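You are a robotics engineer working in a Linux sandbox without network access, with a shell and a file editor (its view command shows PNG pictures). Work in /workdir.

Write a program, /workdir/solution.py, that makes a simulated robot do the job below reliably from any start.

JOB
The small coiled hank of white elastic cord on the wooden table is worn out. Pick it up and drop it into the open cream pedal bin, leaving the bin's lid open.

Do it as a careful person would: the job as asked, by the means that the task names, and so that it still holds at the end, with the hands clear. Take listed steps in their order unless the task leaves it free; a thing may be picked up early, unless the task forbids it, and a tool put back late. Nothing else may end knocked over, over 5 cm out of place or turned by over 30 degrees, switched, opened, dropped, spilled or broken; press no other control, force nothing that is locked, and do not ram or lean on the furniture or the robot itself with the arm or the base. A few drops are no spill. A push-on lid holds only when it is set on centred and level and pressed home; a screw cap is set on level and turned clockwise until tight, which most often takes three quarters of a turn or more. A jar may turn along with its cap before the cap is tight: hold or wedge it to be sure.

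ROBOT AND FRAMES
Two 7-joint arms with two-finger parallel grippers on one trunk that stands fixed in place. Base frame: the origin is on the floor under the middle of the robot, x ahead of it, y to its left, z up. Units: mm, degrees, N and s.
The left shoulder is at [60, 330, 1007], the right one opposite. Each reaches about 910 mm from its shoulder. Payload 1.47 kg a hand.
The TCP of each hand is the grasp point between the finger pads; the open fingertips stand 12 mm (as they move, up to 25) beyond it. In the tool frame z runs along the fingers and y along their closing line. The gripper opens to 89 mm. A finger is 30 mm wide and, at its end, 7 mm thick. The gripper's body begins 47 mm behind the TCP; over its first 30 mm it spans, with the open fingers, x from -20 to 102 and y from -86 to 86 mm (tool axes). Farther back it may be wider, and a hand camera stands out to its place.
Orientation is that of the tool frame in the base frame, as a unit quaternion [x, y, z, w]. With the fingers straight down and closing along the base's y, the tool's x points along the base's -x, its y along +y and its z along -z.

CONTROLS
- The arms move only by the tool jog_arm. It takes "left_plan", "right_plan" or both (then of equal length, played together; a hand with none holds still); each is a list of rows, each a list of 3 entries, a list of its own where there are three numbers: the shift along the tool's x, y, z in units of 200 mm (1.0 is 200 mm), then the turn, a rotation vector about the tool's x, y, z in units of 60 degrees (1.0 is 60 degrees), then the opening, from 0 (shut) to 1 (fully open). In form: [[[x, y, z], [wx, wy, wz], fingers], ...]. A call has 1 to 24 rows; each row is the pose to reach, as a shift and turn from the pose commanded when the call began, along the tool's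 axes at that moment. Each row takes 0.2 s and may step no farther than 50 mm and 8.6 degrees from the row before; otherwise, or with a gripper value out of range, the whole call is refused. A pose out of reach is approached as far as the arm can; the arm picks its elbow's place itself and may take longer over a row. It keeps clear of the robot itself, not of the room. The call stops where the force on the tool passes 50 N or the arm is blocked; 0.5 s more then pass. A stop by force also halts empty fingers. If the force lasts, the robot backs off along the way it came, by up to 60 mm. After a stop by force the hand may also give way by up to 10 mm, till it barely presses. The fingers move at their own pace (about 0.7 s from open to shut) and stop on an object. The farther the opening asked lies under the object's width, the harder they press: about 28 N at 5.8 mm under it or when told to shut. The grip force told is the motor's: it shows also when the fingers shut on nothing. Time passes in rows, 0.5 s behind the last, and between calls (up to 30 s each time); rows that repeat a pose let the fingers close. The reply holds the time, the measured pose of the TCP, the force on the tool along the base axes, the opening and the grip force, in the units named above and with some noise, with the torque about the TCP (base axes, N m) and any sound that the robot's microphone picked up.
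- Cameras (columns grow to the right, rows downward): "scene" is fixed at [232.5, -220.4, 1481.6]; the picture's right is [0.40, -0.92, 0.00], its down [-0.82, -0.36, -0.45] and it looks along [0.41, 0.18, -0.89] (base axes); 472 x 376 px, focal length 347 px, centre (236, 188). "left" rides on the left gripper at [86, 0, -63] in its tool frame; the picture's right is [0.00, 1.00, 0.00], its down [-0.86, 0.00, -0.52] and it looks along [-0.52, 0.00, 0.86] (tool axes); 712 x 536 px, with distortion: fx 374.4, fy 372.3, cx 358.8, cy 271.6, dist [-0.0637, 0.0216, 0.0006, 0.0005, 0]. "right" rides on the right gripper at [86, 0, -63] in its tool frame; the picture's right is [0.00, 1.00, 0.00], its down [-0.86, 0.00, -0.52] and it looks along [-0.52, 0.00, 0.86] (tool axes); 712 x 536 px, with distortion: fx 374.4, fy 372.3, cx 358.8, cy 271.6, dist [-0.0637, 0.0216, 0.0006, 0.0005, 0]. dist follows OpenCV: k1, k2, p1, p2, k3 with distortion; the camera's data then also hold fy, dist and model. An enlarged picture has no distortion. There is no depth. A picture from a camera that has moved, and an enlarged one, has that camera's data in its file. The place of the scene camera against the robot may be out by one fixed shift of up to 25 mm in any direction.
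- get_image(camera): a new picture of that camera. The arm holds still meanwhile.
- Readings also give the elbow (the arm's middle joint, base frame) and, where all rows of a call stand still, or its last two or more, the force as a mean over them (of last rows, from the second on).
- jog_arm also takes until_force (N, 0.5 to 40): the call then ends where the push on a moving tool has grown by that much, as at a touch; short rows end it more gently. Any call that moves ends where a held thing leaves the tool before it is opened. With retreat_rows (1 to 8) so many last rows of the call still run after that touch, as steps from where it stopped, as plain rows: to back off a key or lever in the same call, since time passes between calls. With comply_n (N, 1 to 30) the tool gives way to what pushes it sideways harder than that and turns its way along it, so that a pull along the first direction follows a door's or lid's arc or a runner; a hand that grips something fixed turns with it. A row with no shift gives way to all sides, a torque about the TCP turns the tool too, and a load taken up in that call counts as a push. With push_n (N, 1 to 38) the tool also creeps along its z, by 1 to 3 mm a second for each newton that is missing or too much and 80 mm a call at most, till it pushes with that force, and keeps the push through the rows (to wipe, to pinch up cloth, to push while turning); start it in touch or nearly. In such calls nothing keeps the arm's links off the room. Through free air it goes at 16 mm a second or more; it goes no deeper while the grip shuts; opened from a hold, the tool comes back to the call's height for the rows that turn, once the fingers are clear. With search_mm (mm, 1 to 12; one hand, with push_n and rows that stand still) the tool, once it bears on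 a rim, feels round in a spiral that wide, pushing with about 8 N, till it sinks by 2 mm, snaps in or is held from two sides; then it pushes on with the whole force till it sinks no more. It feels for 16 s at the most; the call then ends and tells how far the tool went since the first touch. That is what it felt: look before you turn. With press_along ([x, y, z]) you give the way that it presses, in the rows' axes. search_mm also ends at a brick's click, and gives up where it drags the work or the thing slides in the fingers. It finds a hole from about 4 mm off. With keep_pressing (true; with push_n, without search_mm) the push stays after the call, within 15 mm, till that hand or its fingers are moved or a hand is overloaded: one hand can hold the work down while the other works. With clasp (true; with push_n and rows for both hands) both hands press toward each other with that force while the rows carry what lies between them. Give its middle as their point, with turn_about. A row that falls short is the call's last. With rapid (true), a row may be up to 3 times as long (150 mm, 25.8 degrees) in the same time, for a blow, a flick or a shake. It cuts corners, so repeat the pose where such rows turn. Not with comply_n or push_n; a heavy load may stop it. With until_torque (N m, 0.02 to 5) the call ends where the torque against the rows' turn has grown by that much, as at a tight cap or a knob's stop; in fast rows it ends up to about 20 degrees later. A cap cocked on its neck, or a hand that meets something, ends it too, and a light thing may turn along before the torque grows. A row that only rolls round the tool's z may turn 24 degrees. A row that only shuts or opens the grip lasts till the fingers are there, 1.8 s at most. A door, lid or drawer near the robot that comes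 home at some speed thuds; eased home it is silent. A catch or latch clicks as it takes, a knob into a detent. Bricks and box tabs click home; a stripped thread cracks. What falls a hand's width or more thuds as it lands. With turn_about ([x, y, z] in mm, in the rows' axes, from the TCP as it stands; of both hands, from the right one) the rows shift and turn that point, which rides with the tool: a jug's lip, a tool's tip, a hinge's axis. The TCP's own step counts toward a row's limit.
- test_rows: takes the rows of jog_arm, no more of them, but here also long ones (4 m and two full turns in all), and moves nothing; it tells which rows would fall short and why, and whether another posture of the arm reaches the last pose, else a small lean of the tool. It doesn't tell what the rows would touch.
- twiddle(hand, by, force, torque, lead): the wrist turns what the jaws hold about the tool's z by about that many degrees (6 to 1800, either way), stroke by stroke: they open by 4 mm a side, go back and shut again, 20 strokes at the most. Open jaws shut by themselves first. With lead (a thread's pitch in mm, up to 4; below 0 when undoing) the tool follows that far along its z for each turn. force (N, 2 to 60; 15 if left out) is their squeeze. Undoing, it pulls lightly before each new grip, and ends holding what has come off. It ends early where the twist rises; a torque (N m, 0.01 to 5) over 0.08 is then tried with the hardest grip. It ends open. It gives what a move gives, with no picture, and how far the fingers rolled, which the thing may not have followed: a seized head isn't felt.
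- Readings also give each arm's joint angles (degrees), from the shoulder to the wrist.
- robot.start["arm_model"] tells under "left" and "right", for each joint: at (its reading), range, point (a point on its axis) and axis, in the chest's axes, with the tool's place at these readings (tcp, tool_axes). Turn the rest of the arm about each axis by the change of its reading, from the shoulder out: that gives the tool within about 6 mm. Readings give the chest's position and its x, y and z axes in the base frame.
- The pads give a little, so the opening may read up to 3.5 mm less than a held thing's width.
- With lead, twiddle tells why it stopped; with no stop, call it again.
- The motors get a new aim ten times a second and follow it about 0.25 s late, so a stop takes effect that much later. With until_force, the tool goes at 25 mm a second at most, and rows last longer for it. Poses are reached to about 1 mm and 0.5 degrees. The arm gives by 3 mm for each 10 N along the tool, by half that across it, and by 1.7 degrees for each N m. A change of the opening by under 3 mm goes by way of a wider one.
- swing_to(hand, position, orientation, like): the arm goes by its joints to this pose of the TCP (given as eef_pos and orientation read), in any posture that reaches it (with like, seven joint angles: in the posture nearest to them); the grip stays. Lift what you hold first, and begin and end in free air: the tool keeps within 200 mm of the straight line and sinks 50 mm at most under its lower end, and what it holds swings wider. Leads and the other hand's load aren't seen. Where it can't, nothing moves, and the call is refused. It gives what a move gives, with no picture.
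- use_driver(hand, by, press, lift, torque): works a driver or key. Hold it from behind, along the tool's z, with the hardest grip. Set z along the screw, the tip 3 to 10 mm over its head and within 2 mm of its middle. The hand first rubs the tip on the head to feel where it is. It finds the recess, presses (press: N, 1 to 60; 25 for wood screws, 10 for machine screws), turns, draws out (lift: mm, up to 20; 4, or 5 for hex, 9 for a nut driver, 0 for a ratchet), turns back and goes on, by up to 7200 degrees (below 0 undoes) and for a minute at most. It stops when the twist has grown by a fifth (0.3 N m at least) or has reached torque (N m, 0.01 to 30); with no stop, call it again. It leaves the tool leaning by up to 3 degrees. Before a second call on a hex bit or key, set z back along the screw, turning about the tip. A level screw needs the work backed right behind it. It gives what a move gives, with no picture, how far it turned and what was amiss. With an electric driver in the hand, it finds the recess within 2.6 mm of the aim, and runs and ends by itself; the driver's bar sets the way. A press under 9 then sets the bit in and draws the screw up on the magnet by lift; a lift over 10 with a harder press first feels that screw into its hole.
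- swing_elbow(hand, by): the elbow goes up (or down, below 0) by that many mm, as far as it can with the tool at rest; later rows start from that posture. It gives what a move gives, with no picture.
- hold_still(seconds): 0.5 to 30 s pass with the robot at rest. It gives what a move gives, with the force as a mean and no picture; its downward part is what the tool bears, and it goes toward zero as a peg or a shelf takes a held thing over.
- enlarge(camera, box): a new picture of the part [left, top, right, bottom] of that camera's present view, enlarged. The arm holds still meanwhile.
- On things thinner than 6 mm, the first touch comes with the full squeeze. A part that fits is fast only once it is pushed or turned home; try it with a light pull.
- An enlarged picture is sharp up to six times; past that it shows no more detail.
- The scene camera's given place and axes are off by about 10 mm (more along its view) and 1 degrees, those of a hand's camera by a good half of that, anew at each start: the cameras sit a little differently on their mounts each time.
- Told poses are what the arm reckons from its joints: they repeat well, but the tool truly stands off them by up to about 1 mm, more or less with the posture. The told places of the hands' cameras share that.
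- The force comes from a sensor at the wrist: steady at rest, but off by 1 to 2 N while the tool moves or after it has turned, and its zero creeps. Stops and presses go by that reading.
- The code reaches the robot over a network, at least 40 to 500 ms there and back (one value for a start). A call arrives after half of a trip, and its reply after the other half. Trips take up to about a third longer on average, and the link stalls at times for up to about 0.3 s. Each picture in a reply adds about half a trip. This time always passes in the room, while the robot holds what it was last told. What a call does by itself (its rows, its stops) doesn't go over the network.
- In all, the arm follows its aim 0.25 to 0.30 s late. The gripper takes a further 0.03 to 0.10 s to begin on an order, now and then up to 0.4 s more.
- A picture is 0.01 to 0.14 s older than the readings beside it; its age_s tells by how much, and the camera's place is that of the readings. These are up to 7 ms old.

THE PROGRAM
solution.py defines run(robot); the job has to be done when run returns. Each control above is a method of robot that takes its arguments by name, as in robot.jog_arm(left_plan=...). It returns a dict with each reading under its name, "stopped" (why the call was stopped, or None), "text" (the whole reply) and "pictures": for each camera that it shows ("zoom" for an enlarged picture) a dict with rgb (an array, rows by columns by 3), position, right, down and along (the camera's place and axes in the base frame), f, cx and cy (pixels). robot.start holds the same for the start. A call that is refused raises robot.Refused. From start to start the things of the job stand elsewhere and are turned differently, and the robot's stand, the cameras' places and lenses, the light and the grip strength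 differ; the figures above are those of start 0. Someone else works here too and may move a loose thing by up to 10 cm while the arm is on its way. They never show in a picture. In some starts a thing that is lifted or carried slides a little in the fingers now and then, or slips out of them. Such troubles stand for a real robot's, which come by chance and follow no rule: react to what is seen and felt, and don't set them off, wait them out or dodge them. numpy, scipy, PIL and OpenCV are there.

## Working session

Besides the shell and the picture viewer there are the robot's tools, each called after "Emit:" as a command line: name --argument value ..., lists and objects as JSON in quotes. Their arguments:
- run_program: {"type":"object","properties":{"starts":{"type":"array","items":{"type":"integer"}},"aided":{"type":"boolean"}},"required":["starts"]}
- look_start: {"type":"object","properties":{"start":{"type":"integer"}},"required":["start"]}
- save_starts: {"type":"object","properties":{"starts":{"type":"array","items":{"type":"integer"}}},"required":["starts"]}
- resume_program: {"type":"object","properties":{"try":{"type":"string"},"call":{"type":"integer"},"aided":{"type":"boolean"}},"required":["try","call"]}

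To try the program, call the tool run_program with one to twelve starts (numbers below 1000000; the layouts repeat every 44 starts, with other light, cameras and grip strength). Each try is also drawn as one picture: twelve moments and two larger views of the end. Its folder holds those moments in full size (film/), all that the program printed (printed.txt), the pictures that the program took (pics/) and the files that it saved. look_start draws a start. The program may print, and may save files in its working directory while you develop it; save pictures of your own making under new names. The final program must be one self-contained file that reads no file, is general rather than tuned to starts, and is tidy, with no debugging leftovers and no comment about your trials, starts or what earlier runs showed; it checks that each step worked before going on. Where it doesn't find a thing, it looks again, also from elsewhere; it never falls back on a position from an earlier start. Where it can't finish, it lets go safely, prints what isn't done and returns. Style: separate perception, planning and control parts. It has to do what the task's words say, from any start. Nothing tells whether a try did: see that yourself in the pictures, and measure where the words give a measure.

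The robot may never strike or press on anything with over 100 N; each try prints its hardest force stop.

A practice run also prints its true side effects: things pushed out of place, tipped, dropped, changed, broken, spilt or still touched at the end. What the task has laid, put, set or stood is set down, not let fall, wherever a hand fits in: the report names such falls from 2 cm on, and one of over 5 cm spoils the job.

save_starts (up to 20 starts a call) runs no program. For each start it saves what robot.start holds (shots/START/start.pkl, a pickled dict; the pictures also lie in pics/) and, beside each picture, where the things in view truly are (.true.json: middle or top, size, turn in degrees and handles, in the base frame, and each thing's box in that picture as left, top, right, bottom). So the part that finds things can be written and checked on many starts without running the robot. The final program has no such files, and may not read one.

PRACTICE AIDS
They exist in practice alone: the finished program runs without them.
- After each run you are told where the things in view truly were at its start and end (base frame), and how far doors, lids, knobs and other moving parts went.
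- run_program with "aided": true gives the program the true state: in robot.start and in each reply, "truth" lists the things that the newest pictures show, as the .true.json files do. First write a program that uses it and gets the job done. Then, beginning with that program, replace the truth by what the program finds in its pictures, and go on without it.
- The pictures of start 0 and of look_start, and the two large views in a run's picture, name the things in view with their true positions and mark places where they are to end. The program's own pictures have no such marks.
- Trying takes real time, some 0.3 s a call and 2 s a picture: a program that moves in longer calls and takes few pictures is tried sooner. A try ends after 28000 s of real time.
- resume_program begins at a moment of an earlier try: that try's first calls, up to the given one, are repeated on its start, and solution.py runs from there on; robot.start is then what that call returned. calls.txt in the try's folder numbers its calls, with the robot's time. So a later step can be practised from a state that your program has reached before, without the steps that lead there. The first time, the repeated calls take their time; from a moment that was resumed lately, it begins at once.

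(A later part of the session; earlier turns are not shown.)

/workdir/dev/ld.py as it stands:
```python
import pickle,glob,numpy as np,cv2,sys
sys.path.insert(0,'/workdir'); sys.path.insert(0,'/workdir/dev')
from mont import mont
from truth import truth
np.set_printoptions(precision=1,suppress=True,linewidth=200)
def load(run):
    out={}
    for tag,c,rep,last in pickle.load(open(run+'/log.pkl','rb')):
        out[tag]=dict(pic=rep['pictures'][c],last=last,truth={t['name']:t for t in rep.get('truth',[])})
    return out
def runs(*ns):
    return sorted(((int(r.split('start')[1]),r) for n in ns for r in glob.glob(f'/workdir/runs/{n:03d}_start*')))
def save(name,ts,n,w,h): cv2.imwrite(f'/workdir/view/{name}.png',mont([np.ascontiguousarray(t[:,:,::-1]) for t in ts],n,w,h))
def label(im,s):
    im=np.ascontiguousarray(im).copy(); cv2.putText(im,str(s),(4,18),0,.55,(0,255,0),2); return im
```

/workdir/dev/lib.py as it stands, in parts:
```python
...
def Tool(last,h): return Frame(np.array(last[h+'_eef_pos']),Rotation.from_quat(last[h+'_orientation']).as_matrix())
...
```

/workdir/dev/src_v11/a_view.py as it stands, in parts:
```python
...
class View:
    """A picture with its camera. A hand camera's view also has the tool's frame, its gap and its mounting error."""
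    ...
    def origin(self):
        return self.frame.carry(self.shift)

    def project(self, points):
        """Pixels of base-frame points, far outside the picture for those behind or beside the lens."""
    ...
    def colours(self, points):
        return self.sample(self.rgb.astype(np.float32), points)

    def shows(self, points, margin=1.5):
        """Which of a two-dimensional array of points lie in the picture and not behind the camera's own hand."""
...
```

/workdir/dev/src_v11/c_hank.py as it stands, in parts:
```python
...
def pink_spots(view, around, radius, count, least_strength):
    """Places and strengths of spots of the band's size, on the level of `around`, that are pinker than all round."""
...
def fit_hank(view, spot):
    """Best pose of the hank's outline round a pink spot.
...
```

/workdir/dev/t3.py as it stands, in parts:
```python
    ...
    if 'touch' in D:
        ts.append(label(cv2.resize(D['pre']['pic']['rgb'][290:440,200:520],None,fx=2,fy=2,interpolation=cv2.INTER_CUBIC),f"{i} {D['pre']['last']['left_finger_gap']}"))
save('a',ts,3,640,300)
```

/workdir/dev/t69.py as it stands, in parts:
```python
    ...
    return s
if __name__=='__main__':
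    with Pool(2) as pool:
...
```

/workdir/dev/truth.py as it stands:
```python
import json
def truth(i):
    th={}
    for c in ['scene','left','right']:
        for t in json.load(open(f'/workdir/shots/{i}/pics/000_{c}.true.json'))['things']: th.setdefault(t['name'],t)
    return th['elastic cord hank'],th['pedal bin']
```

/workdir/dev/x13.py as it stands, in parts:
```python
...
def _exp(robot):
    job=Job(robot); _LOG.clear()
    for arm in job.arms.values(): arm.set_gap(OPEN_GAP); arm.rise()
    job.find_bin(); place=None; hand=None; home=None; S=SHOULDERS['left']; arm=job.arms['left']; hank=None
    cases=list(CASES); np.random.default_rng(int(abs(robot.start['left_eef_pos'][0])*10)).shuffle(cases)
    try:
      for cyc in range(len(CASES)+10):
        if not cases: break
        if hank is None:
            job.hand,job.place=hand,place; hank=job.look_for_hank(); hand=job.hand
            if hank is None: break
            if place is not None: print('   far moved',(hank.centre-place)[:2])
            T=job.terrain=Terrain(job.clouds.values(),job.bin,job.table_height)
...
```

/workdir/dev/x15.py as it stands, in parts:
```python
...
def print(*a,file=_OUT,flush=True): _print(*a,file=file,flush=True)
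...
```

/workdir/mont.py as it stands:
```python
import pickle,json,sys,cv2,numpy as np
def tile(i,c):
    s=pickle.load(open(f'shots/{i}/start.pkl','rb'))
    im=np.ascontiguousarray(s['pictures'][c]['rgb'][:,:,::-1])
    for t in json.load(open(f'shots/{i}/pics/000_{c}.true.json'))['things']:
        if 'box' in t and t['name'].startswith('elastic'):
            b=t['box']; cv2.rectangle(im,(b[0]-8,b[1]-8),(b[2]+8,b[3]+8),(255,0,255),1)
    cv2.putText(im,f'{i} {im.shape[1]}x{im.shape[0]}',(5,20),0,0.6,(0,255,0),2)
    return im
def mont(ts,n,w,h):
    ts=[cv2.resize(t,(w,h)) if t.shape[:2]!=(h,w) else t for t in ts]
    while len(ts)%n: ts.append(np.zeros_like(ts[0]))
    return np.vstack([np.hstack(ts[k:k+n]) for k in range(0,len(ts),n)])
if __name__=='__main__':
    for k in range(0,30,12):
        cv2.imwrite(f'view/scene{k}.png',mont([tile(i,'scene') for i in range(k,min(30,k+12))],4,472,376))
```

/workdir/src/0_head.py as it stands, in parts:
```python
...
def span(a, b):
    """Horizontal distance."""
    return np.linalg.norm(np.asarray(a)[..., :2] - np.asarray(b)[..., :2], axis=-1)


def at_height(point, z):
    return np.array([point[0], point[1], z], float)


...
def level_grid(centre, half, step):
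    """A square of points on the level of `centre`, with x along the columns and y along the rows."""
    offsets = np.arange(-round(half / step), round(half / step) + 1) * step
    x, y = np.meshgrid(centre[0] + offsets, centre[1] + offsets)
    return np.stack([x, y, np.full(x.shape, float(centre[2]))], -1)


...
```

```bash
cd /workdir; ls runs | tail -30; cat build.sh
```

```text
063_start155
064_start156
064_start157
064_start158
064_start159
064_start160
064_start161
064_start179
064_start184
064_start189
064_start192
064_start195
064_start197
065_start179
066_start158
067_start184
068_start160
069_start156
070_start197
070_start21
071_start103
071_start15
071_start156
071_start158
071_start160
071_start184
072_start176
072_start187
072_start191
072_start193
#!/bin/sh
cd /workdir
cat src/*.py > solution.py
[ "$1" = dbg ] && cat dev/dbg.py >> solution.py
[ -n "$2" ] && cat "$2" >> solution.py
python -m py_compile solution.py && rm -rf __pycache__ && wc -l solution.py
```

```bash
cd /workdir && cat runs/071_start158/printed.txt | tail -20; grep -nE "find_hank|survey|look_for|bin_mouths|confirm_bin|enlarge|get_image" runs/071_start158/trace.txt | cut -c1-220 | head -90
```

```text
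10:  #7 get_image {'camera': 'scene'} T[ela [597.0, 297.0, 753.0] -68.0] T[ped [562.0, -303.0, 172.0] -84.0]
11:  bin_mouths([650.   0.   0.], 800.0, 0.3) -> [[ 546. -308.  345.]]
12:  survey(right, [ 546. -308.  345.]) ...
15:    #10 get_image {'camera': 'right'} T[ela [597.0, 297.0, 753.0] -68.0] T[ped [562.0, -303.0, 172.0] -84.0]
19:    #13 get_image {'camera': 'right'} T[ela [597.0, 297.0, 753.0] -68.0] T[ped [562.0, -303.0, 172.0] -84.0]
20:  survey -> [, arr(181180, 3)]
21:  bin_mouths([ 546. -308.  345.], 400, 0.5) -> [[ 562. -300.  345.]]
22:  confirm_bin([ 562. -300.  345.], arr(181180, 3)) -> Bin([ 562. -300.  345.] 6.0)
23:  survey(right, [ 562. -300.  345.]) ...
26:    #16 get_image {'camera': 'right'} T[ela [597.0, 297.0, 753.0] -68.0] T[ped [562.0, -303.0, 172.0] -84.0]
30:    #19 get_image {'camera': 'right'} T[ela [597.0, 297.0, 753.0] -68.0] T[ped [562.0, -303.0, 172.0] -84.0]
31:  survey -> [, arr(174082, 3)]
33:  #21 get_image {'camera': 'right'} T[ela [597.0, 297.0, 753.0] -68.0] T[ped [562.0, -303.0, 172.0] -84.0]
34:  #22 enlarge {'camera': 'right', 'box': [288, 215, 406, 304]} T[ela [597.0, 297.0, 753.0] -68.0] T[ped [562.0, -303.0, 172.0] -84.0]
36:look_for_hank() ...
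38:  #24 get_image {'camera': 'scene'} T[ela [597.0, 297.0, 753.0] -68.0] T[ped [562.0, -303.0, 172.0] -84.0]
39:  #25 enlarge {'camera': 'scene', 'box': [279, 313, 358, 376]} T[ela [597.0, 297.0, 753.0] -68.0] T[ped [562.0, -303.0, 172.0] -84.0]
40:  find_hank([590. 310. 750.], 40) -> Hank([588.  308.4 750. ] yaw -66 side 1 sc 0.85)
41:  survey(left, [588.  308.4 750. ]) ...
44:    #28 get_image {'camera': 'left'} T[ela [597.0, 297.0, 753.0] -68.0] T[ped [562.0, -303.0, 172.0] -84.0]
48:    #31 get_image {'camera': 'left'} T[ela [597.0, 297.0, 753.0] -68.0] T[ped [562.0, -303.0, 172.0] -84.0]
49:  survey -> [, arr(258656, 3)]
50:  find_hank([588.  308.4 750. ], 400) -> Hank([595.8 301.2 750. ] yaw -70 side 1 sc 0.81)
51:  find_hank([595.8 301.2 751.2], 60) -> Hank([595.8 301.4 751.2] yaw -66 side 1 sc 0.81)
53:  survey(left, [481.9 186.8 721.1]) ...
56:    #34 get_image {'camera': 'left'} T[ela [597.0, 297.0, 753.0] -68.0] T[ped [562.0, -303.0, 172.0] -84.0]
60:    #37 get_image {'camera': 'left'} T[ela [597.0, 297.0, 753.0] -68.0] T[ped [562.0, -303.0, 172.0] -84.0]
61:  survey -> [, arr(250786, 3)]
62:look_for_hank -> Hank([595.8 301.4 751.2] yaw -66 side 1 sc 0.81)
68:  #40 get_image {'camera': 'left'} T[ela [597.0, 297.0, 753.0] -68.0] T[ped [562.0, -303.0, 172.0] -84.0]
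69:  find_hank([595.8 301.4 751.2], 40) -> Hank([596.7 294.8 751.2] yaw -70 side 1 sc 0.82)
76:  #44 get_image {'camera': 'left'} T[ela [597.0, 297.0, 753.0] -68.0] T[ped [562.0, -303.0, 172.0] -84.0]
77:  find_hank([596.7 294.8 753.5], 40) -> Hank([597.2 296.8 753.5] yaw -74 side 1 sc 0.78)
114:#69 enlarge {'camera': 'right', 'box': [346, 296, 666, 536]} T[ela [595.0, 295.0, 823.0] -109.0] T[ped [562.0, -303.0, 172.0] -84.0]
116:#71 enlarge {'camera': 'right', 'box': [346, 296, 666, 536]} T[ela [595.0, 295.0, 823.0] -109.0] T[ped [562.0, -303.0, 172.0] -84.0]
125:#77 enlarge {'camera': 'right', 'box': [197, 296, 517, 536]} T[ela [599.0, 307.0, 864.0] -109.0] T[ped [562.0, -303.0, 172.0] -84.0]
129:#79 enlarge {'camera': 'right', 'box': [197, 296, 517, 536]} T[ela [598.0, 307.0, 865.0] -108.0] T[ped [562.0, -303.0, 172.0] -84.0]
133:#81 enlarge {'camera': 'right', 'box': [197, 296, 517, 536]} T[ela [598.0, 309.0, 865.0] -108.0] T[ped [562.0, -303.0, 172.0] -84.0]
137:#83 enlarge {'camera': 'right', 'box': [197, 296, 517, 536]} T[ela [599.0, 309.0, 864.0] -108.0] T[ped [562.0, -303.0, 172.0] -84.0]
141:#85 enlarge {'camera': 'right', 'box': [197, 296, 517, 536]} T[ela [598.0, 313.0, 865.0] -108.0] T[ped [562.0, -303.0, 172.0] -84.0]
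145:#87 enlarge {'camera': 'right', 'box': [197, 296, 517, 536]} T[ela [599.0, 313.0, 865.0] -107.0] T[ped [562.0, -303.0, 172.0] -84.0]
149:#89 enlarge {'camera': 'right', 'box': [197, 296, 517, 536]} T[ela [599.0, 313.0, 864.0] -107.0] T[ped [562.0, -303.0, 172.0] -84.0]
153:#91 enlarge {'camera': 'right', 'box': [197, 296, 517, 536]} T[ela [599.0, 313.0, 864.0] -108.0] T[ped [562.0, -303.0, 172.0] -84.0]
157:#93 enlarge {'camera': 'right', 'box': [197, 296, 517, 536]} T[ela [599.0, 314.0, 864.0] -104.0] T[ped [562.0, -303.0, 172.0] -84.0]
169:look_for_hank() ...
170:  survey(left, [600.  300.  751.6]) ...
173:    #102 get_image {'camera': 'left'} T[ela [717.0, 512.0, 752.0] -90.0] T[ped [562.0, -303.0, 172.0] -84.0]
177:    #105 get_image {'camera': 'left'} T[ela [717.0, 512.0, 752.0] -90.0] T[ped [562.0, -303.0, 172.0] -84.0]
178:  survey -> [, arr(252747, 3)]
179:  find_hank([600.  300.  751.6], 400) -> Hank([716.2 514.3 751.6] yaw -102 side -1 sc 0.58)
180:  find_hank([716.2 514.3 754.1], 60) -> Hank([715.1 512.3 754.1] yaw -102 side -1 sc 0.59)
181:  survey(left, [715.1 512.3 754.1]) ...
184:    #108 get_image {'camera': 'left'} T[ela [717.0, 512.0, 752.0] -90.0] T[ped [562.0, -303.0, 172.0] -84.0]
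188:    #111 get_image {'camera': 'left'} T[ela [717.0, 512.0, 752.0] -90.0] T[ped [562.0, -303.0, 172.0] -84.0]
189:  survey -> [, arr(251860, 3)]
190:  find_hank([715.1 512.3 754.1], 400) -> None
192:    survey(right, [ 562. -300.  345.]) ...
196:      #115 get_image {'camera': 'right'} T[ela [717.0, 512.0, 752.0] -90.0] T[ped [562.0, -303.0, 172.0] -84.0]
200:      #118 get_image {'camera': 'right'} T[ela [717.0, 512.0, 752.0] -90.0] T[ped [562.0, -303.0, 172.0] -84.0]
201:    survey -> [, arr(143000, 3)]
203:    #120 get_image {'camera': 'right'} T[ela [717.0, 512.0, 752.0] -90.0] T[ped [562.0, -303.0, 172.0] -84.0]
204:    #121 enlarge {'camera': 'right', 'box': [289, 213, 408, 303]} T[ela [717.0, 512.0, 752.0] -90.0] T[ped [562.0, -303.0, 172.0] -84.0]
209:  #123 get_image {'camera': 'scene'} T[ela [717.0, 512.0, 752.0] -90.0] T[ped [562.0, -303.0, 172.0] -84.0]
210:  #124 enlarge {'camera': 'scene', 'box': [106, 153, 184, 216]} T[ela [717.0, 512.0, 752.0] -90.0] T[ped [562.0, -303.0, 172.0] -84.0]
211:  find_hank([ 524.  -112.   751.6], 40) -> None
212:  #125 enlarge {'camera': 'scene', 'box': [240, 53, 319, 116]} T[ela [717.0, 512.0, 752.0] -90.0] T[ped [562.0, -303.0, 172.0] -84.0]
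213:  find_hank([186.  -18.  751.6], 40) -> None
214:  #126 enlarge {'camera': 'scene', 'box': [285, 178, 363, 241]} T[ela [717.0, 512.0, 752.0] -90.0] T[ped [562.0, -303.0, 172.0] -84.0]
215:  find_hank([376.  198.  751.6], 40) -> None
216:  #127 enlarge {'camera': 'scene', 'box': [97, 164, 176, 227]} T[ela [717.0, 512.0, 752.0] -90.0] T[ped [562.0, -303.0, 172.0] -84.0]
217:  find_hank([ 550.  -112.   751.6], 40) -> None
218:  #128 enlarge {'camera': 'scene', 'box': [369, 127, 448, 189]} T[ela [717.0, 512.0, 752.0] -90.0] T[ped [562.0, -303.0, 172.0] -84.0]
219:  find_hank([190.  284.  751.6], 40) -> None
220:  #129 enlarge {'camera': 'scene', 'box': [69, 173, 147, 235]} T[ela [717.0, 512.0, 752.0] -90.0] T[ped [562.0, -303.0, 172.0] -84.0]
221:  find_hank([ 594.  -146.   751.6], 40) -> None
222:  survey(left, [750.  150.  751.6]) ...
225:    #132 get_image {'camera': 'left'} T[ela [717.0, 512.0, 752.0] -90.0] T[ped [562.0, -303.0, 172.0] -84.0]
229:    #135 get_image {'camera': 'left'} T[ela [717.0, 512.0, 752.0] -90.0] T[ped [562.0, -303.0, 172.0] -84.0]
230:  survey -> [, arr(232445, 3)]
231:  find_hank([750.  150.  751.6], 400) -> Hank([717.6 516.7 751.6] yaw -94 side -1 sc 0.62)
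232:  find_hank([717.6 516.7 756.2], 60) -> Hank([717.7 513.9 756.2] yaw -94 side -1 sc 0.63)
233:  survey(left, [717.7 513.9 756.2]) ...
236:    #138 get_image {'camera': 'left'} T[ela [717.0, 512.0, 752.0] -90.0] T[ped [562.0, -303.0, 172.0] -84.0]
240:    #141 get_image {'camera': 'left'} T[ela [717.0, 512.0, 752.0] -90.0] T[ped [562.0, -303.0, 172.0] -84.0]
241:  survey -> [, arr(254050, 3)]
242:  find_hank([717.7 513.9 756.2], 400) -> None
243:  survey(left, [450.  150.  751.6]) ...
246:    #144 get_image {'camera': 'left'} T[ela [717.0, 512.0, 752.0] -90.0] T[ped [562.0, -303.0, 172.0] -84.0]
250:    #147 get_image {'camera': 'left'} T[ped [562.0, -303.0, 172.0] -84.0]
251:  survey -> [, arr(244465, 3)]
```

```bash
cd /workdir && ls runs/071_start158 runs/071_start158/pics | head -80; cat dev/lib.py
```

```text
runs/071_start158:
calls.txt
film
film.png
log.pkl
pics
printed.txt
res.txt
shots.pkl
solution.py
trace.txt

runs/071_start158/pics:
000_left.json
000_left.png
000_right.json
000_right.png
000_scene.json
000_scene.png
009_scene.json
009_scene.png
012_right.json
012_right.png
016_right.json
016_right.png
020_right.json
020_right.png
023_right.json
023_right.png
026_right.json
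026_right.png
027_zoom.json
027_zoom.png
029_scene.json
029_scene.png
030_zoom.json
030_zoom.png
033_left.json
033_left.png
037_left.json
037_left.png
041_left.json
041_left.png
044_left.json
044_left.png
048_left.json
048_left.png
053_left.json
053_left.png
084_zoom.json
084_zoom.png
086_zoom.json
086_zoom.png
094_zoom.json
094_zoom.png
096_zoom.json
096_zoom.png
098_zoom.json
098_zoom.png
101_zoom.json
101_zoom.png
103_zoom.json
103_zoom.png
105_zoom.json
105_zoom.png
108_zoom.json
108_zoom.png
110_zoom.json
110_zoom.png
112_zoom.json
112_zoom.png
124_left.json
124_left.png
127_left.json
127_left.png
131_left.json
131_left.png
134_left.json
134_left.png
139_right.json
from ld import *
import time
for f in sorted(glob.glob('/workdir/src/[0a-q]*.py')): exec(compile(open(f).read(),f,'exec'))
def Tool(last,h): return Frame(np.array(last[h+'_eef_pos']),Rotation.from_quat(last[h+'_orientation']).as_matrix())
def V(d,h=None,shift=(0,0,0)): return View(d['pic'],Tool(d['last'],h) if h else None,d['last'][h+'_finger_gap'] if h else 55,shift)
HK='elastic cord hank'
def draw(T,plan=None,hank=None,s=3):
    c=cv2.applyColorMap(np.interp(T.top,[0,700,740,770,1000],[0,70,100,180,255]).astype(np.uint8),cv2.COLORMAP_TURBO)[:,:,::-1].copy()
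    c[T.table&~T.bare]=c[T.table&~T.bare]*.6
    c=cv2.resize(c,None,fx=s,fy=s,interpolation=cv2.INTER_NEAREST)
    px=lambda p:(int((p[1]-T.CORNER[1]+5)/10*s),int((p[0]-T.CORNER[0]+5)/10*s))
    if plan:
        for p in plan.poses: cv2.line(c,px(p.tip),px(p.tip+level(p.heading)*(15+p.tilt*2)),(255,255,255),1); cv2.circle(c,px(p.tip),2,(255,0,0),-1)
    return np.ascontiguousarray(c[::-1,::-1][20*s:-10*s,15*s:-30*s])
```

```bash
cd /workdir && python - <<'E'
from PIL import Image
a=Image.open('runs/071_start158/pics/127_left.png'); b=Image.open('runs/071_start158/pics/134_left.png')
W=Image.new('RGB',(1424,536)); W.paste(a,(0,0)); W.paste(b,(712,0)); W.save('/tmp/v.png')
E
cat dev/ld.py
```

```text
import pickle,glob,numpy as np,cv2,sys
sys.path.insert(0,'/workdir'); sys.path.insert(0,'/workdir/dev')
from mont import mont
from truth import truth
np.set_printoptions(precision=1,suppress=True,linewidth=200)
def load(run):
    out={}
    for tag,c,rep,last in pickle.load(open(run+'/log.pkl','rb')):
        out[tag]=dict(pic=rep['pictures'][c],last=last,truth={t['name']:t for t in rep.get('truth',[])})
    return out
def runs(*ns):
    return sorted(((int(r.split('start')[1]),r) for n in ns for r in glob.glob(f'/workdir/runs/{n:03d}_start*')))
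def save(name,ts,n,w,h): cv2.imwrite(f'/workdir/view/{name}.png',mont([np.ascontiguousarray(t[:,:,::-1]) for t in ts],n,w,h))
def label(im,s):
    im=np.ascontiguousarray(im).copy(); cv2.putText(im,str(s),(4,18),0,.55,(0,255,0),2); return im
```

View /tmp/v.png

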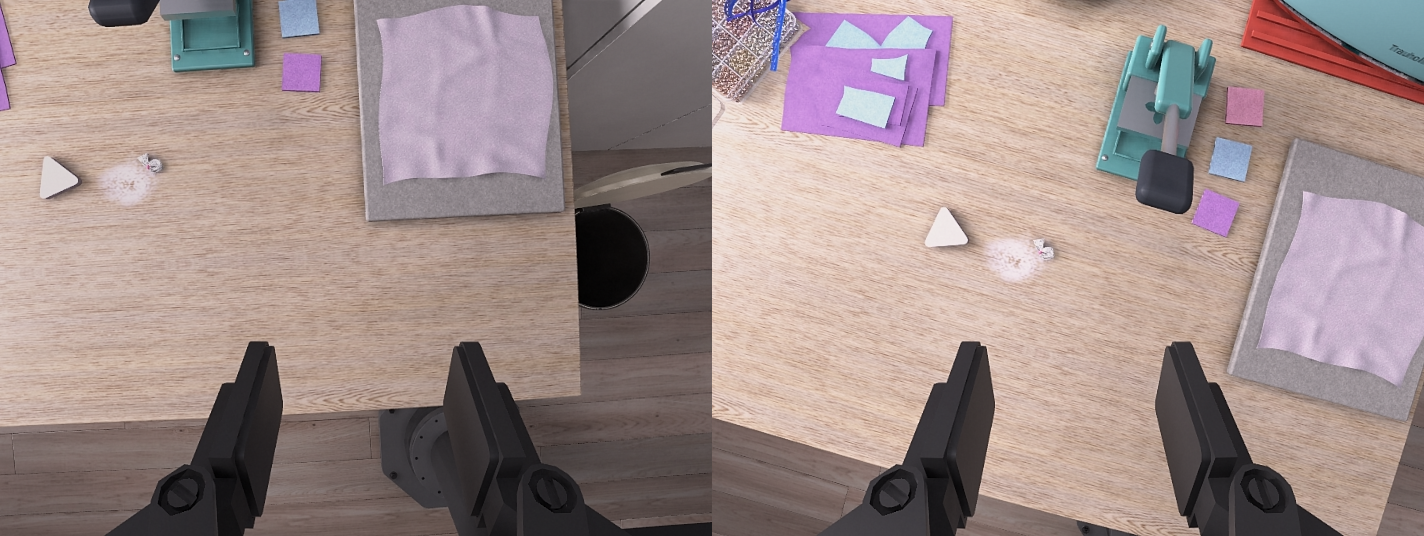

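```bash
cd /workdir/dev && cat > t73.py <<'E'
from lib import *
L=pickle.load(open('/workdir/runs/071_start158/log.pkl','rb'))
for e in L:
    if len(e)==5 and e[1]=='get_image' and e[2]['camera']=='left' and e[0]>100:
        n,_,k,rep,last=e
        v=View(rep['pictures']['left'],Tool(last,'left'),last['left_finger_gap'])
        c=np.array([717,512,754.])
        if not v.shows(c[None,None]).all(): continue
        sp=pink_spots(v,c,400,8,0.03)
        print(n,v.project(c),[(int(span(s,c)),round(float(st),2),round(fit_hank(v,s).score,2)) for s,st in sp])
        sp=pink_spots(v,c,60,8,0.03)
        print('   ',[(int(span(s,c)),round(float(st),2),round(fit_hank(v,s).score,2)) for s,st in sp])
E
python t73.py
```

```text
102 [202.9 160.4] [(9, 0.26, 0.59), (213, 0.11, 0.2), (249, 0.1, 0.21), (238, 0.06, 0.26), (224, 0.04, 0.16)]
    [(10, 0.25, 0.58)]
105 [150.9 159.6] [(9, 0.29, 0.59)]
    [(9, 0.29, 0.59)]
108 [387.2 247.1] [(10, 0.24, 0.59), (386, 0.04, 0.13), (347, 0.04, 0.44), (347, 0.03, 0.43)]
    [(10, 0.25, 0.59)]
111 [333.1 245.6] [(9, 0.23, 0.52), (389, 0.05, 0.12), (236, 0.03, 0.25)]
    [(9, 0.23, 0.52)]
132 [104.2 348.4] [(10, 0.19, 0.61), (358, 0.03, 0.25)]
    [(9, 0.18, 0.61)]
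135 [ 56.8 348.6] [(10, 0.21, 0.63), (275, 0.09, 0.17), (384, 0.03, 0.13)]
    [(9, 0.2, 0.63)]
138 [386.2 248.6] [(9, 0.26, 0.53), (234, 0.03, 0.22), (398, 0.03, 0.24), (302, 0.03, 0.11)]
    [(9, 0.25, 0.53)]
141 [335.5 248.6] [(9, 0.22, 0.53), (385, 0.04, 0.11)]
    [(9, 0.21, 0.53)]
144 [ 24.3 175. ] [(10, 0.32, 0.62)]
    [(9, 0.32, 0.62)]
164 [408.4 283.8] [(10, 0.22, 0.55), (399, 0.07, 0.24), (389, 0.05, 0.16), (232, 0.04, 0.36), (377, 0.03, 0.14)]
    [(10, 0.22, 0.55)]
167 [356.1 283.7] [(9, 0.24, 0.55), (390, 0.06, 0.45), (368, 0.04, 0.15), (395, 0.03, 0.34), (379, 0.03, 0.14), (234, 0.03, 0.23)]
    [(9, 0.23, 0.55)]
170 [521.1  72.4] [(13, 0.32, 0.56)]
    [(13, 0.32, 0.56)]
173 [473.5  70.1] [(12, 0.35, 0.55)]
    [(12, 0.35, 0.55)]
```

```bash
cd /workdir/dev && cat > t74.py <<'E'
from lib import *
from multiprocessing import Pool
cv2.setNumThreads(1)
def one(a):
    st,run=a; out=[]
    try: L=pickle.load(open(run+'/log.pkl','rb'))
    except Exception: return out
    seen=0
    for e in L:
        if len(e)==5 and e[1]=='get_image' and e[2]['camera']=='left':
            n,_,k,rep,last=e
            if last['left_eef_pos'][2]<1000: continue
            seen+=1
            if seen%2 or seen>12: continue
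            tr=[t for t in rep.get('truth',[]) if t['name'].startswith('ela')]
            if not rep.get('truth'): continue
            v=View(rep['pictures']['left'],Tool(last,'left'),last['left_finger_gap'])
            c=np.array([*(v.origin[:2]),754.])
            for s,g in pink_spots(v,c,400,4,0.07):
                out.append((st,n,bool(tr and span(s,tr[0]['centre'])<25),float(g),fit_hank(v,s).score,s.round().tolist(),run[-12:]))
    return out
if __name__=='__main__':
    with Pool(2) as p: R=sum(p.map(one,runs(43,47,53,57,58,63,64,71,72),1),[])
    pickle.dump(R,open('t74.pkl','wb'))
    print(len(R),sum(r[2] for r in R))
    print('true weak'); [print(r) for r in sorted((r for r in R if r[2]),key=lambda r:r[4])[:20]]
    print('false strong'); [print(r) for r in sorted((r for r in R if not r[2]),key=lambda r:-(r[4]+0.8*min(r[3],.36)))[:25]]
E
time python t74.py
```

```text
52 25
true weak
(15, 150, True, 0.23967155814170837, 0.5100321173667908, [624.0, 502.0, 754.0], '/071_start15')
(15, 100, True, 0.24473099410533905, 0.5139656066894531, [625.0, 497.0, 754.0], '/071_start15')
(15, 130, True, 0.24989034235477448, 0.515569806098938, [624.0, 500.0, 754.0], '/071_start15')
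(158, 111, True, 0.23536232113838196, 0.5204846262931824, [708.0, 516.0, 754.0], '071_start158')
(158, 141, True, 0.21026930212974548, 0.5301187634468079, [708.0, 516.0, 754.0], '071_start158')
(158, 167, True, 0.23477886617183685, 0.5413922071456909, [708.0, 515.0, 754.0], '071_start158')
(158, 105, True, 0.30227720737457275, 0.5909108519554138, [708.0, 516.0, 754.0], '071_start158')
(158, 135, True, 0.20617838203907013, 0.6246144771575928, [709.0, 517.0, 754.0], '071_start158')
(187, 37, True, 0.3307511508464813, 0.7345570921897888, [597.0, 332.0, 754.0], '072_start187')
(187, 31, True, 0.37351205945014954, 0.7455782890319824, [598.0, 334.0, 754.0], '072_start187')
(176, 37, True, 0.38631299138069153, 0.7518627047538757, [696.0, 76.0, 754.0], '072_start176')
(193, 37, True, 0.32099661231040955, 0.7580602765083313, [899.0, 292.0, 754.0], '072_start193')
(156, 37, True, 0.389415442943573, 0.7614827752113342, [728.0, 90.0, 754.0], '071_start156')
(176, 31, True, 0.40226709842681885, 0.7654256224632263, [694.0, 74.0, 754.0], '072_start176')
(156, 31, True, 0.39699244499206543, 0.7702624797821045, [725.0, 90.0, 754.0], '071_start156')
(193, 31, True, 0.33635273575782776, 0.7851802706718445, [897.0, 290.0, 754.0], '072_start193')
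(156, 59, True, 0.3934856653213501, 0.8035093545913696, [758.0, 15.0, 754.0], '071_start156')
(156, 65, True, 0.4512467086315155, 0.8053561449050903, [758.0, 15.0, 754.0], '071_start156')
(156, 53, True, 0.42483070492744446, 0.8061536550521851, [760.0, 15.0, 754.0], '071_start156')
(156, 71, True, 0.4443832039833069, 0.8077686429023743, [758.0, 15.0, 754.0], '071_start156')
false strong
(15, 150, False, 0.4470791816711426, 0.46535879373550415, [970.0, 717.0, 754.0], '/071_start15')
(15, 156, False, 0.6508349180221558, 0.410708487033844, [1016.0, 833.0, 754.0], '/071_start15')
(15, 130, False, 0.26552796363830566, 0.48286229372024536, [720.0, 218.0, 754.0], '/071_start15')
(15, 150, False, 0.2905787229537964, 0.4572196900844574, [1004.0, 736.0, 754.0], '/071_start15')
(15, 156, False, 0.8553162813186646, 0.32461199164390564, [1075.0, 701.0, 754.0], '/071_start15')
(15, 130, False, 0.25915247201919556, 0.3809836208820343, [688.0, 224.0, 754.0], '/071_start15')
(187, 37, False, 0.07169291377067566, 0.5086203217506409, [330.0, 111.0, 754.0], '072_start187')
(15, 150, False, 0.21696913242340088, 0.3880378305912018, [699.0, 257.0, 754.0], '/071_start15')
(15, 156, False, 0.41605091094970703, 0.2646544277667999, [925.0, 876.0, 754.0], '/071_start15')
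(15, 156, False, 0.8706573247909546, 0.19531677663326263, [1045.0, 716.0, 754.0], '/071_start15')
(160, 103, False, 0.07970071583986282, 0.32581624388694763, [547.0, 140.0, 754.0], '071_start160')
(160, 123, False, 0.08696956932544708, 0.31844019889831543, [716.0, 294.0, 754.0], '071_start160')
(15, 130, False, 0.09090203046798706, 0.31124308705329895, [830.0, 784.0, 754.0], '/071_start15')
(160, 109, False, 0.07562872767448425, 0.3060179054737091, [336.0, 102.0, 754.0], '071_start160')
(160, 155, False, 0.08955435454845428, 0.27964168787002563, [436.0, 332.0, 754.0], '071_start160')
(160, 149, False, 0.11437830328941345, 0.24038828909397125, [704.0, 537.0, 754.0], '071_start160')
(156, 71, False, 0.0747121050953865, 0.2400190234184265, [604.0, -157.0, 754.0], '071_start156')
(156, 53, False, 0.07628760486841202, 0.2354353815317154, [546.0, -106.0, 754.0], '071_start156')
(156, 31, False, 0.0961163118481636, 0.20488160848617554, [545.0, -100.0, 754.0], '071_start156')
(156, 53, False, 0.07741282880306244, 0.20537137985229492, [568.0, -125.0, 754.0], '071_start156')
(156, 71, False, 0.08722111582756042, 0.17120610177516937, [607.0, -173.0, 754.0], '071_start156')
(193, 37, False, 0.10886508226394653, 0.13055728375911713, [506.0, -48.0, 754.0], '072_start193')
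(156, 65, False, 0.08396181464195251, 0.1460181176662445, [607.0, -187.0, 754.0], '071_start156')
(193, 37, False, 0.08843715488910675, 0.13495703041553497, [548.0, -72.0, 754.0], '072_start193')
(193, 37, False, 0.0937502384185791, 0.08188491314649582, [525.0, -99.0, 754.0], '072_start193')
real	0m11.634s
user	0m15.179s
sys	0m3.102s
```

```bash
cd /workdir && grep -nE "find_hank|look_for_hank|pick_up" runs/071_start15/trace.txt | cut -c1-200 | head -60; cat runs/071_start15/printed.txt | tail; cd dev; cat > t75.py <<'E'
from lib import *
L=pickle.load(open('/workdir/runs/071_start15/log.pkl','rb'))
ts=[]
for e in L:
    if len(e)==5 and e[0] in(130,150,156):
        n,_,k,rep,last=e
        v=View(rep['pictures']['left'],Tool(last,'left'),last['left_finger_gap']); im=v.rgb.copy()
        for s,g in pink_spots(v,np.array([*(v.origin[:2]),754.]),400,4,0.07):
            p=v.project(s).astype(int); cv2.circle(im,tuple(map(int,p)),18,(0,255,0),1); cv2.putText(im,f'{g:.2f} {fit_hank(v,s).score:.2f}',(int(p[0])+18,int(p[1])),0,.5,(0,160,0),2)
        ts.append(im)
save('t75',ts,3,712,536)
E
python t75.py
```

```text
36:look_for_hank() ...
40:  find_hank([432. 266. 750.], 40) -> Hank([433.6 262.7 750. ] yaw 2 side 1 sc 0.84)
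50:  find_hank([433.6 262.7 750. ], 400) -> Hank([447.8 270.  750. ] yaw 2 side 1 sc 0.83)
51:  find_hank([447.8 270.  754. ], 60) -> Hank([447.4 269.8 754. ] yaw 0 side 1 sc 0.83)
62:look_for_hank -> Hank([447.4 269.8 754. ] yaw 0 side 1 sc 0.83)
63:pick_up(left, Hank([447.4 269.8 754. ] yaw 0 side 1 sc 0.83), Pose([447.4 269.8 795.5] -30 0)) ...
69:  find_hank([447.4 269.8 754. ], 40) -> Hank([449.8 268.4 754. ] yaw 0 side 1 sc 0.82)
77:  find_hank([449.8 268.4 752.9], 40) -> Hank([450.5 267.5 752.9] yaw -4 side 1 sc 0.74)
98:pick_up -> True
163:look_for_hank() ...
173:  find_hank([460.  260.  747.6], 400) -> None
202:  find_hank([750.  150.  747.6], 400) -> None
212:  find_hank([450.  150.  747.6], 400) -> Hank([632.4 498.5 747.6] yaw -98 side -1 sc 0.55)
213:  find_hank([632.4 498.5 752.6], 60) -> Hank([630.1 494.4 752.6] yaw -98 side -1 sc 0.56)
223:  find_hank([630.1 494.4 752.6], 400) -> None
234:  find_hank([ 750.  -250.   747.6], 400) -> None
244:  find_hank([ 450.  -250.   747.6], 400) -> None
255:  find_hank([750.  550.  747.6], 400) -> Hank([970.  718.  747.6] yaw 140 side 1 sc 0.48)
256:  find_hank([970.  718.  753.1], 60) -> Hank([967.  716.  753.1] yaw 140 side 1 sc 0.46)
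266:  find_hank([967.  716.  753.1], 400) -> Hank([1023.6  831.   753.1] yaw 82 side 1 sc 0.42)
267:  find_hank([1023.6  831.   754.1], 60) -> Hank([1023.4  830.6  754.1] yaw 82 side 1 sc 0.42)
268:look_for_hank -> Hank([1023.4  830.6  754.1] yaw 82 side 1 sc 0.42)
```

View /workdir/view/t75.png

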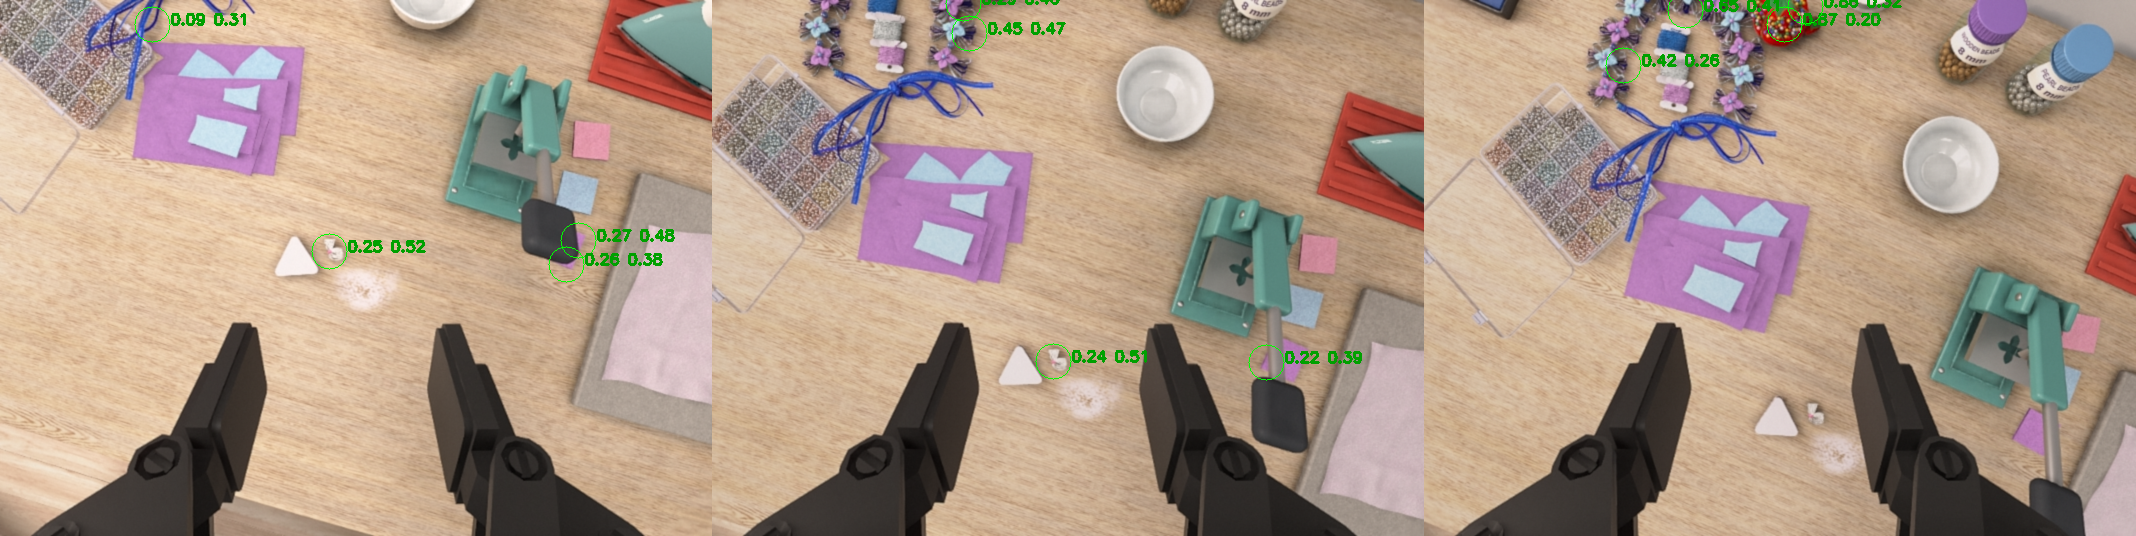

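```bash
cd /workdir/dev && cat > t76.py <<'E'
from lib import *
from multiprocessing import Pool
cv2.setNumThreads(1)
def white(v,h):
    g=level_grid(h.centre,16,1.0); m=np.zeros(g.shape[:2],np.uint8)
    cv2.fillPoly(m,[np.round((h.outline-g[0,0])[:,:2]).astype(np.int32)],1)
    c=np.log(v.colours(g)[m>0]+15); ref=np.log(np.percentile(v.rgb.reshape(-1,3)[::7].mean(1),85)+15)
    med=np.median(c,axis=0)
    return med.mean()-ref, np.median(np.ptp(c,axis=1)), np.percentile(c.min(1),30)-ref
def one(a):
    st,run=a; out=[]
    try: L=pickle.load(open(run+'/log.pkl','rb'))
    except Exception: return out
    seen=0
    for e in L:
        if len(e)==5 and e[1]=='get_image' and e[2]['camera']in('left','right'):
            n,_,k,rep,last=e; cam=k['camera']
            hi=last[cam+'_eef_pos'][2]>1000
            seen+=hi
            if hi and seen%2: continue
            v=View(rep['pictures'][cam],Tool(last,cam),last[cam+'_finger_gap'])
            c=np.array([*(v.origin[:2]),754.]) if hi else at_height(last[cam+'_eef_pos'],754)
            for s,g in pink_spots(v,c,400 if hi else 60,4,0.07):
                h=fit_hank(v,s)
                if h.score>0.3:
                    crop=v.colours(level_grid(s,40,0.8)).astype(np.uint8)
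                    out.append((run[14:],n,hi,float(g),h.score,*white(v,h),crop))
    return out
if __name__=='__main__':
    with Pool(2) as p: R=sum(p.map(one,runs(53,57,58,63,64,71,72),1),[])
    pickle.dump(R,open('t76.pkl','wb')); print(len(R))
E
time python t76.py; cat > t77.py <<'E'
from lib import *
R=pickle.load(open('t76.pkl','rb'))
W=sorted((r for r in R if r[4]<0.62),key=lambda r:r[7])
print(len(R),len(W))
G=np.array([r[3:8] for r in R if r[4]>=0.62]); np.set_printoptions(precision=2)
print(np.percentile(G,[0,1,5,50,95,99,100],axis=0))
ts=[]
for r in W[:120]:
    im=cv2.resize(r[8],(130,130)); 
    for i,t in enumerate((f'g{r[3]:.2f} s{r[4]:.2f}',f'{r[6]:.2f} {r[7]:.2f}')): cv2.putText(im,t,(2,12+113*i),0,.45,(0,255,0),1)
    ts.append(im)
save('t77',ts,12,130,130)
E
python t77.py
```

```text
671
671 80
[[ 0.09  0.62 -1.25  0.02 -1.58]
 [ 0.22  0.63 -0.68  0.02 -0.86]
 [ 0.31  0.69 -0.47  0.03 -0.68]
 [ 0.46  0.79 -0.06  0.06 -0.2 ]
 [ 0.71  0.84  0.13  0.12  0.01]
 [ 0.74  0.87  0.22  0.21  0.12]
 [ 0.76  0.89  0.25  0.41  0.15]]
real	2m6.471s
user	3m55.134s
sys	0m11.817s
```

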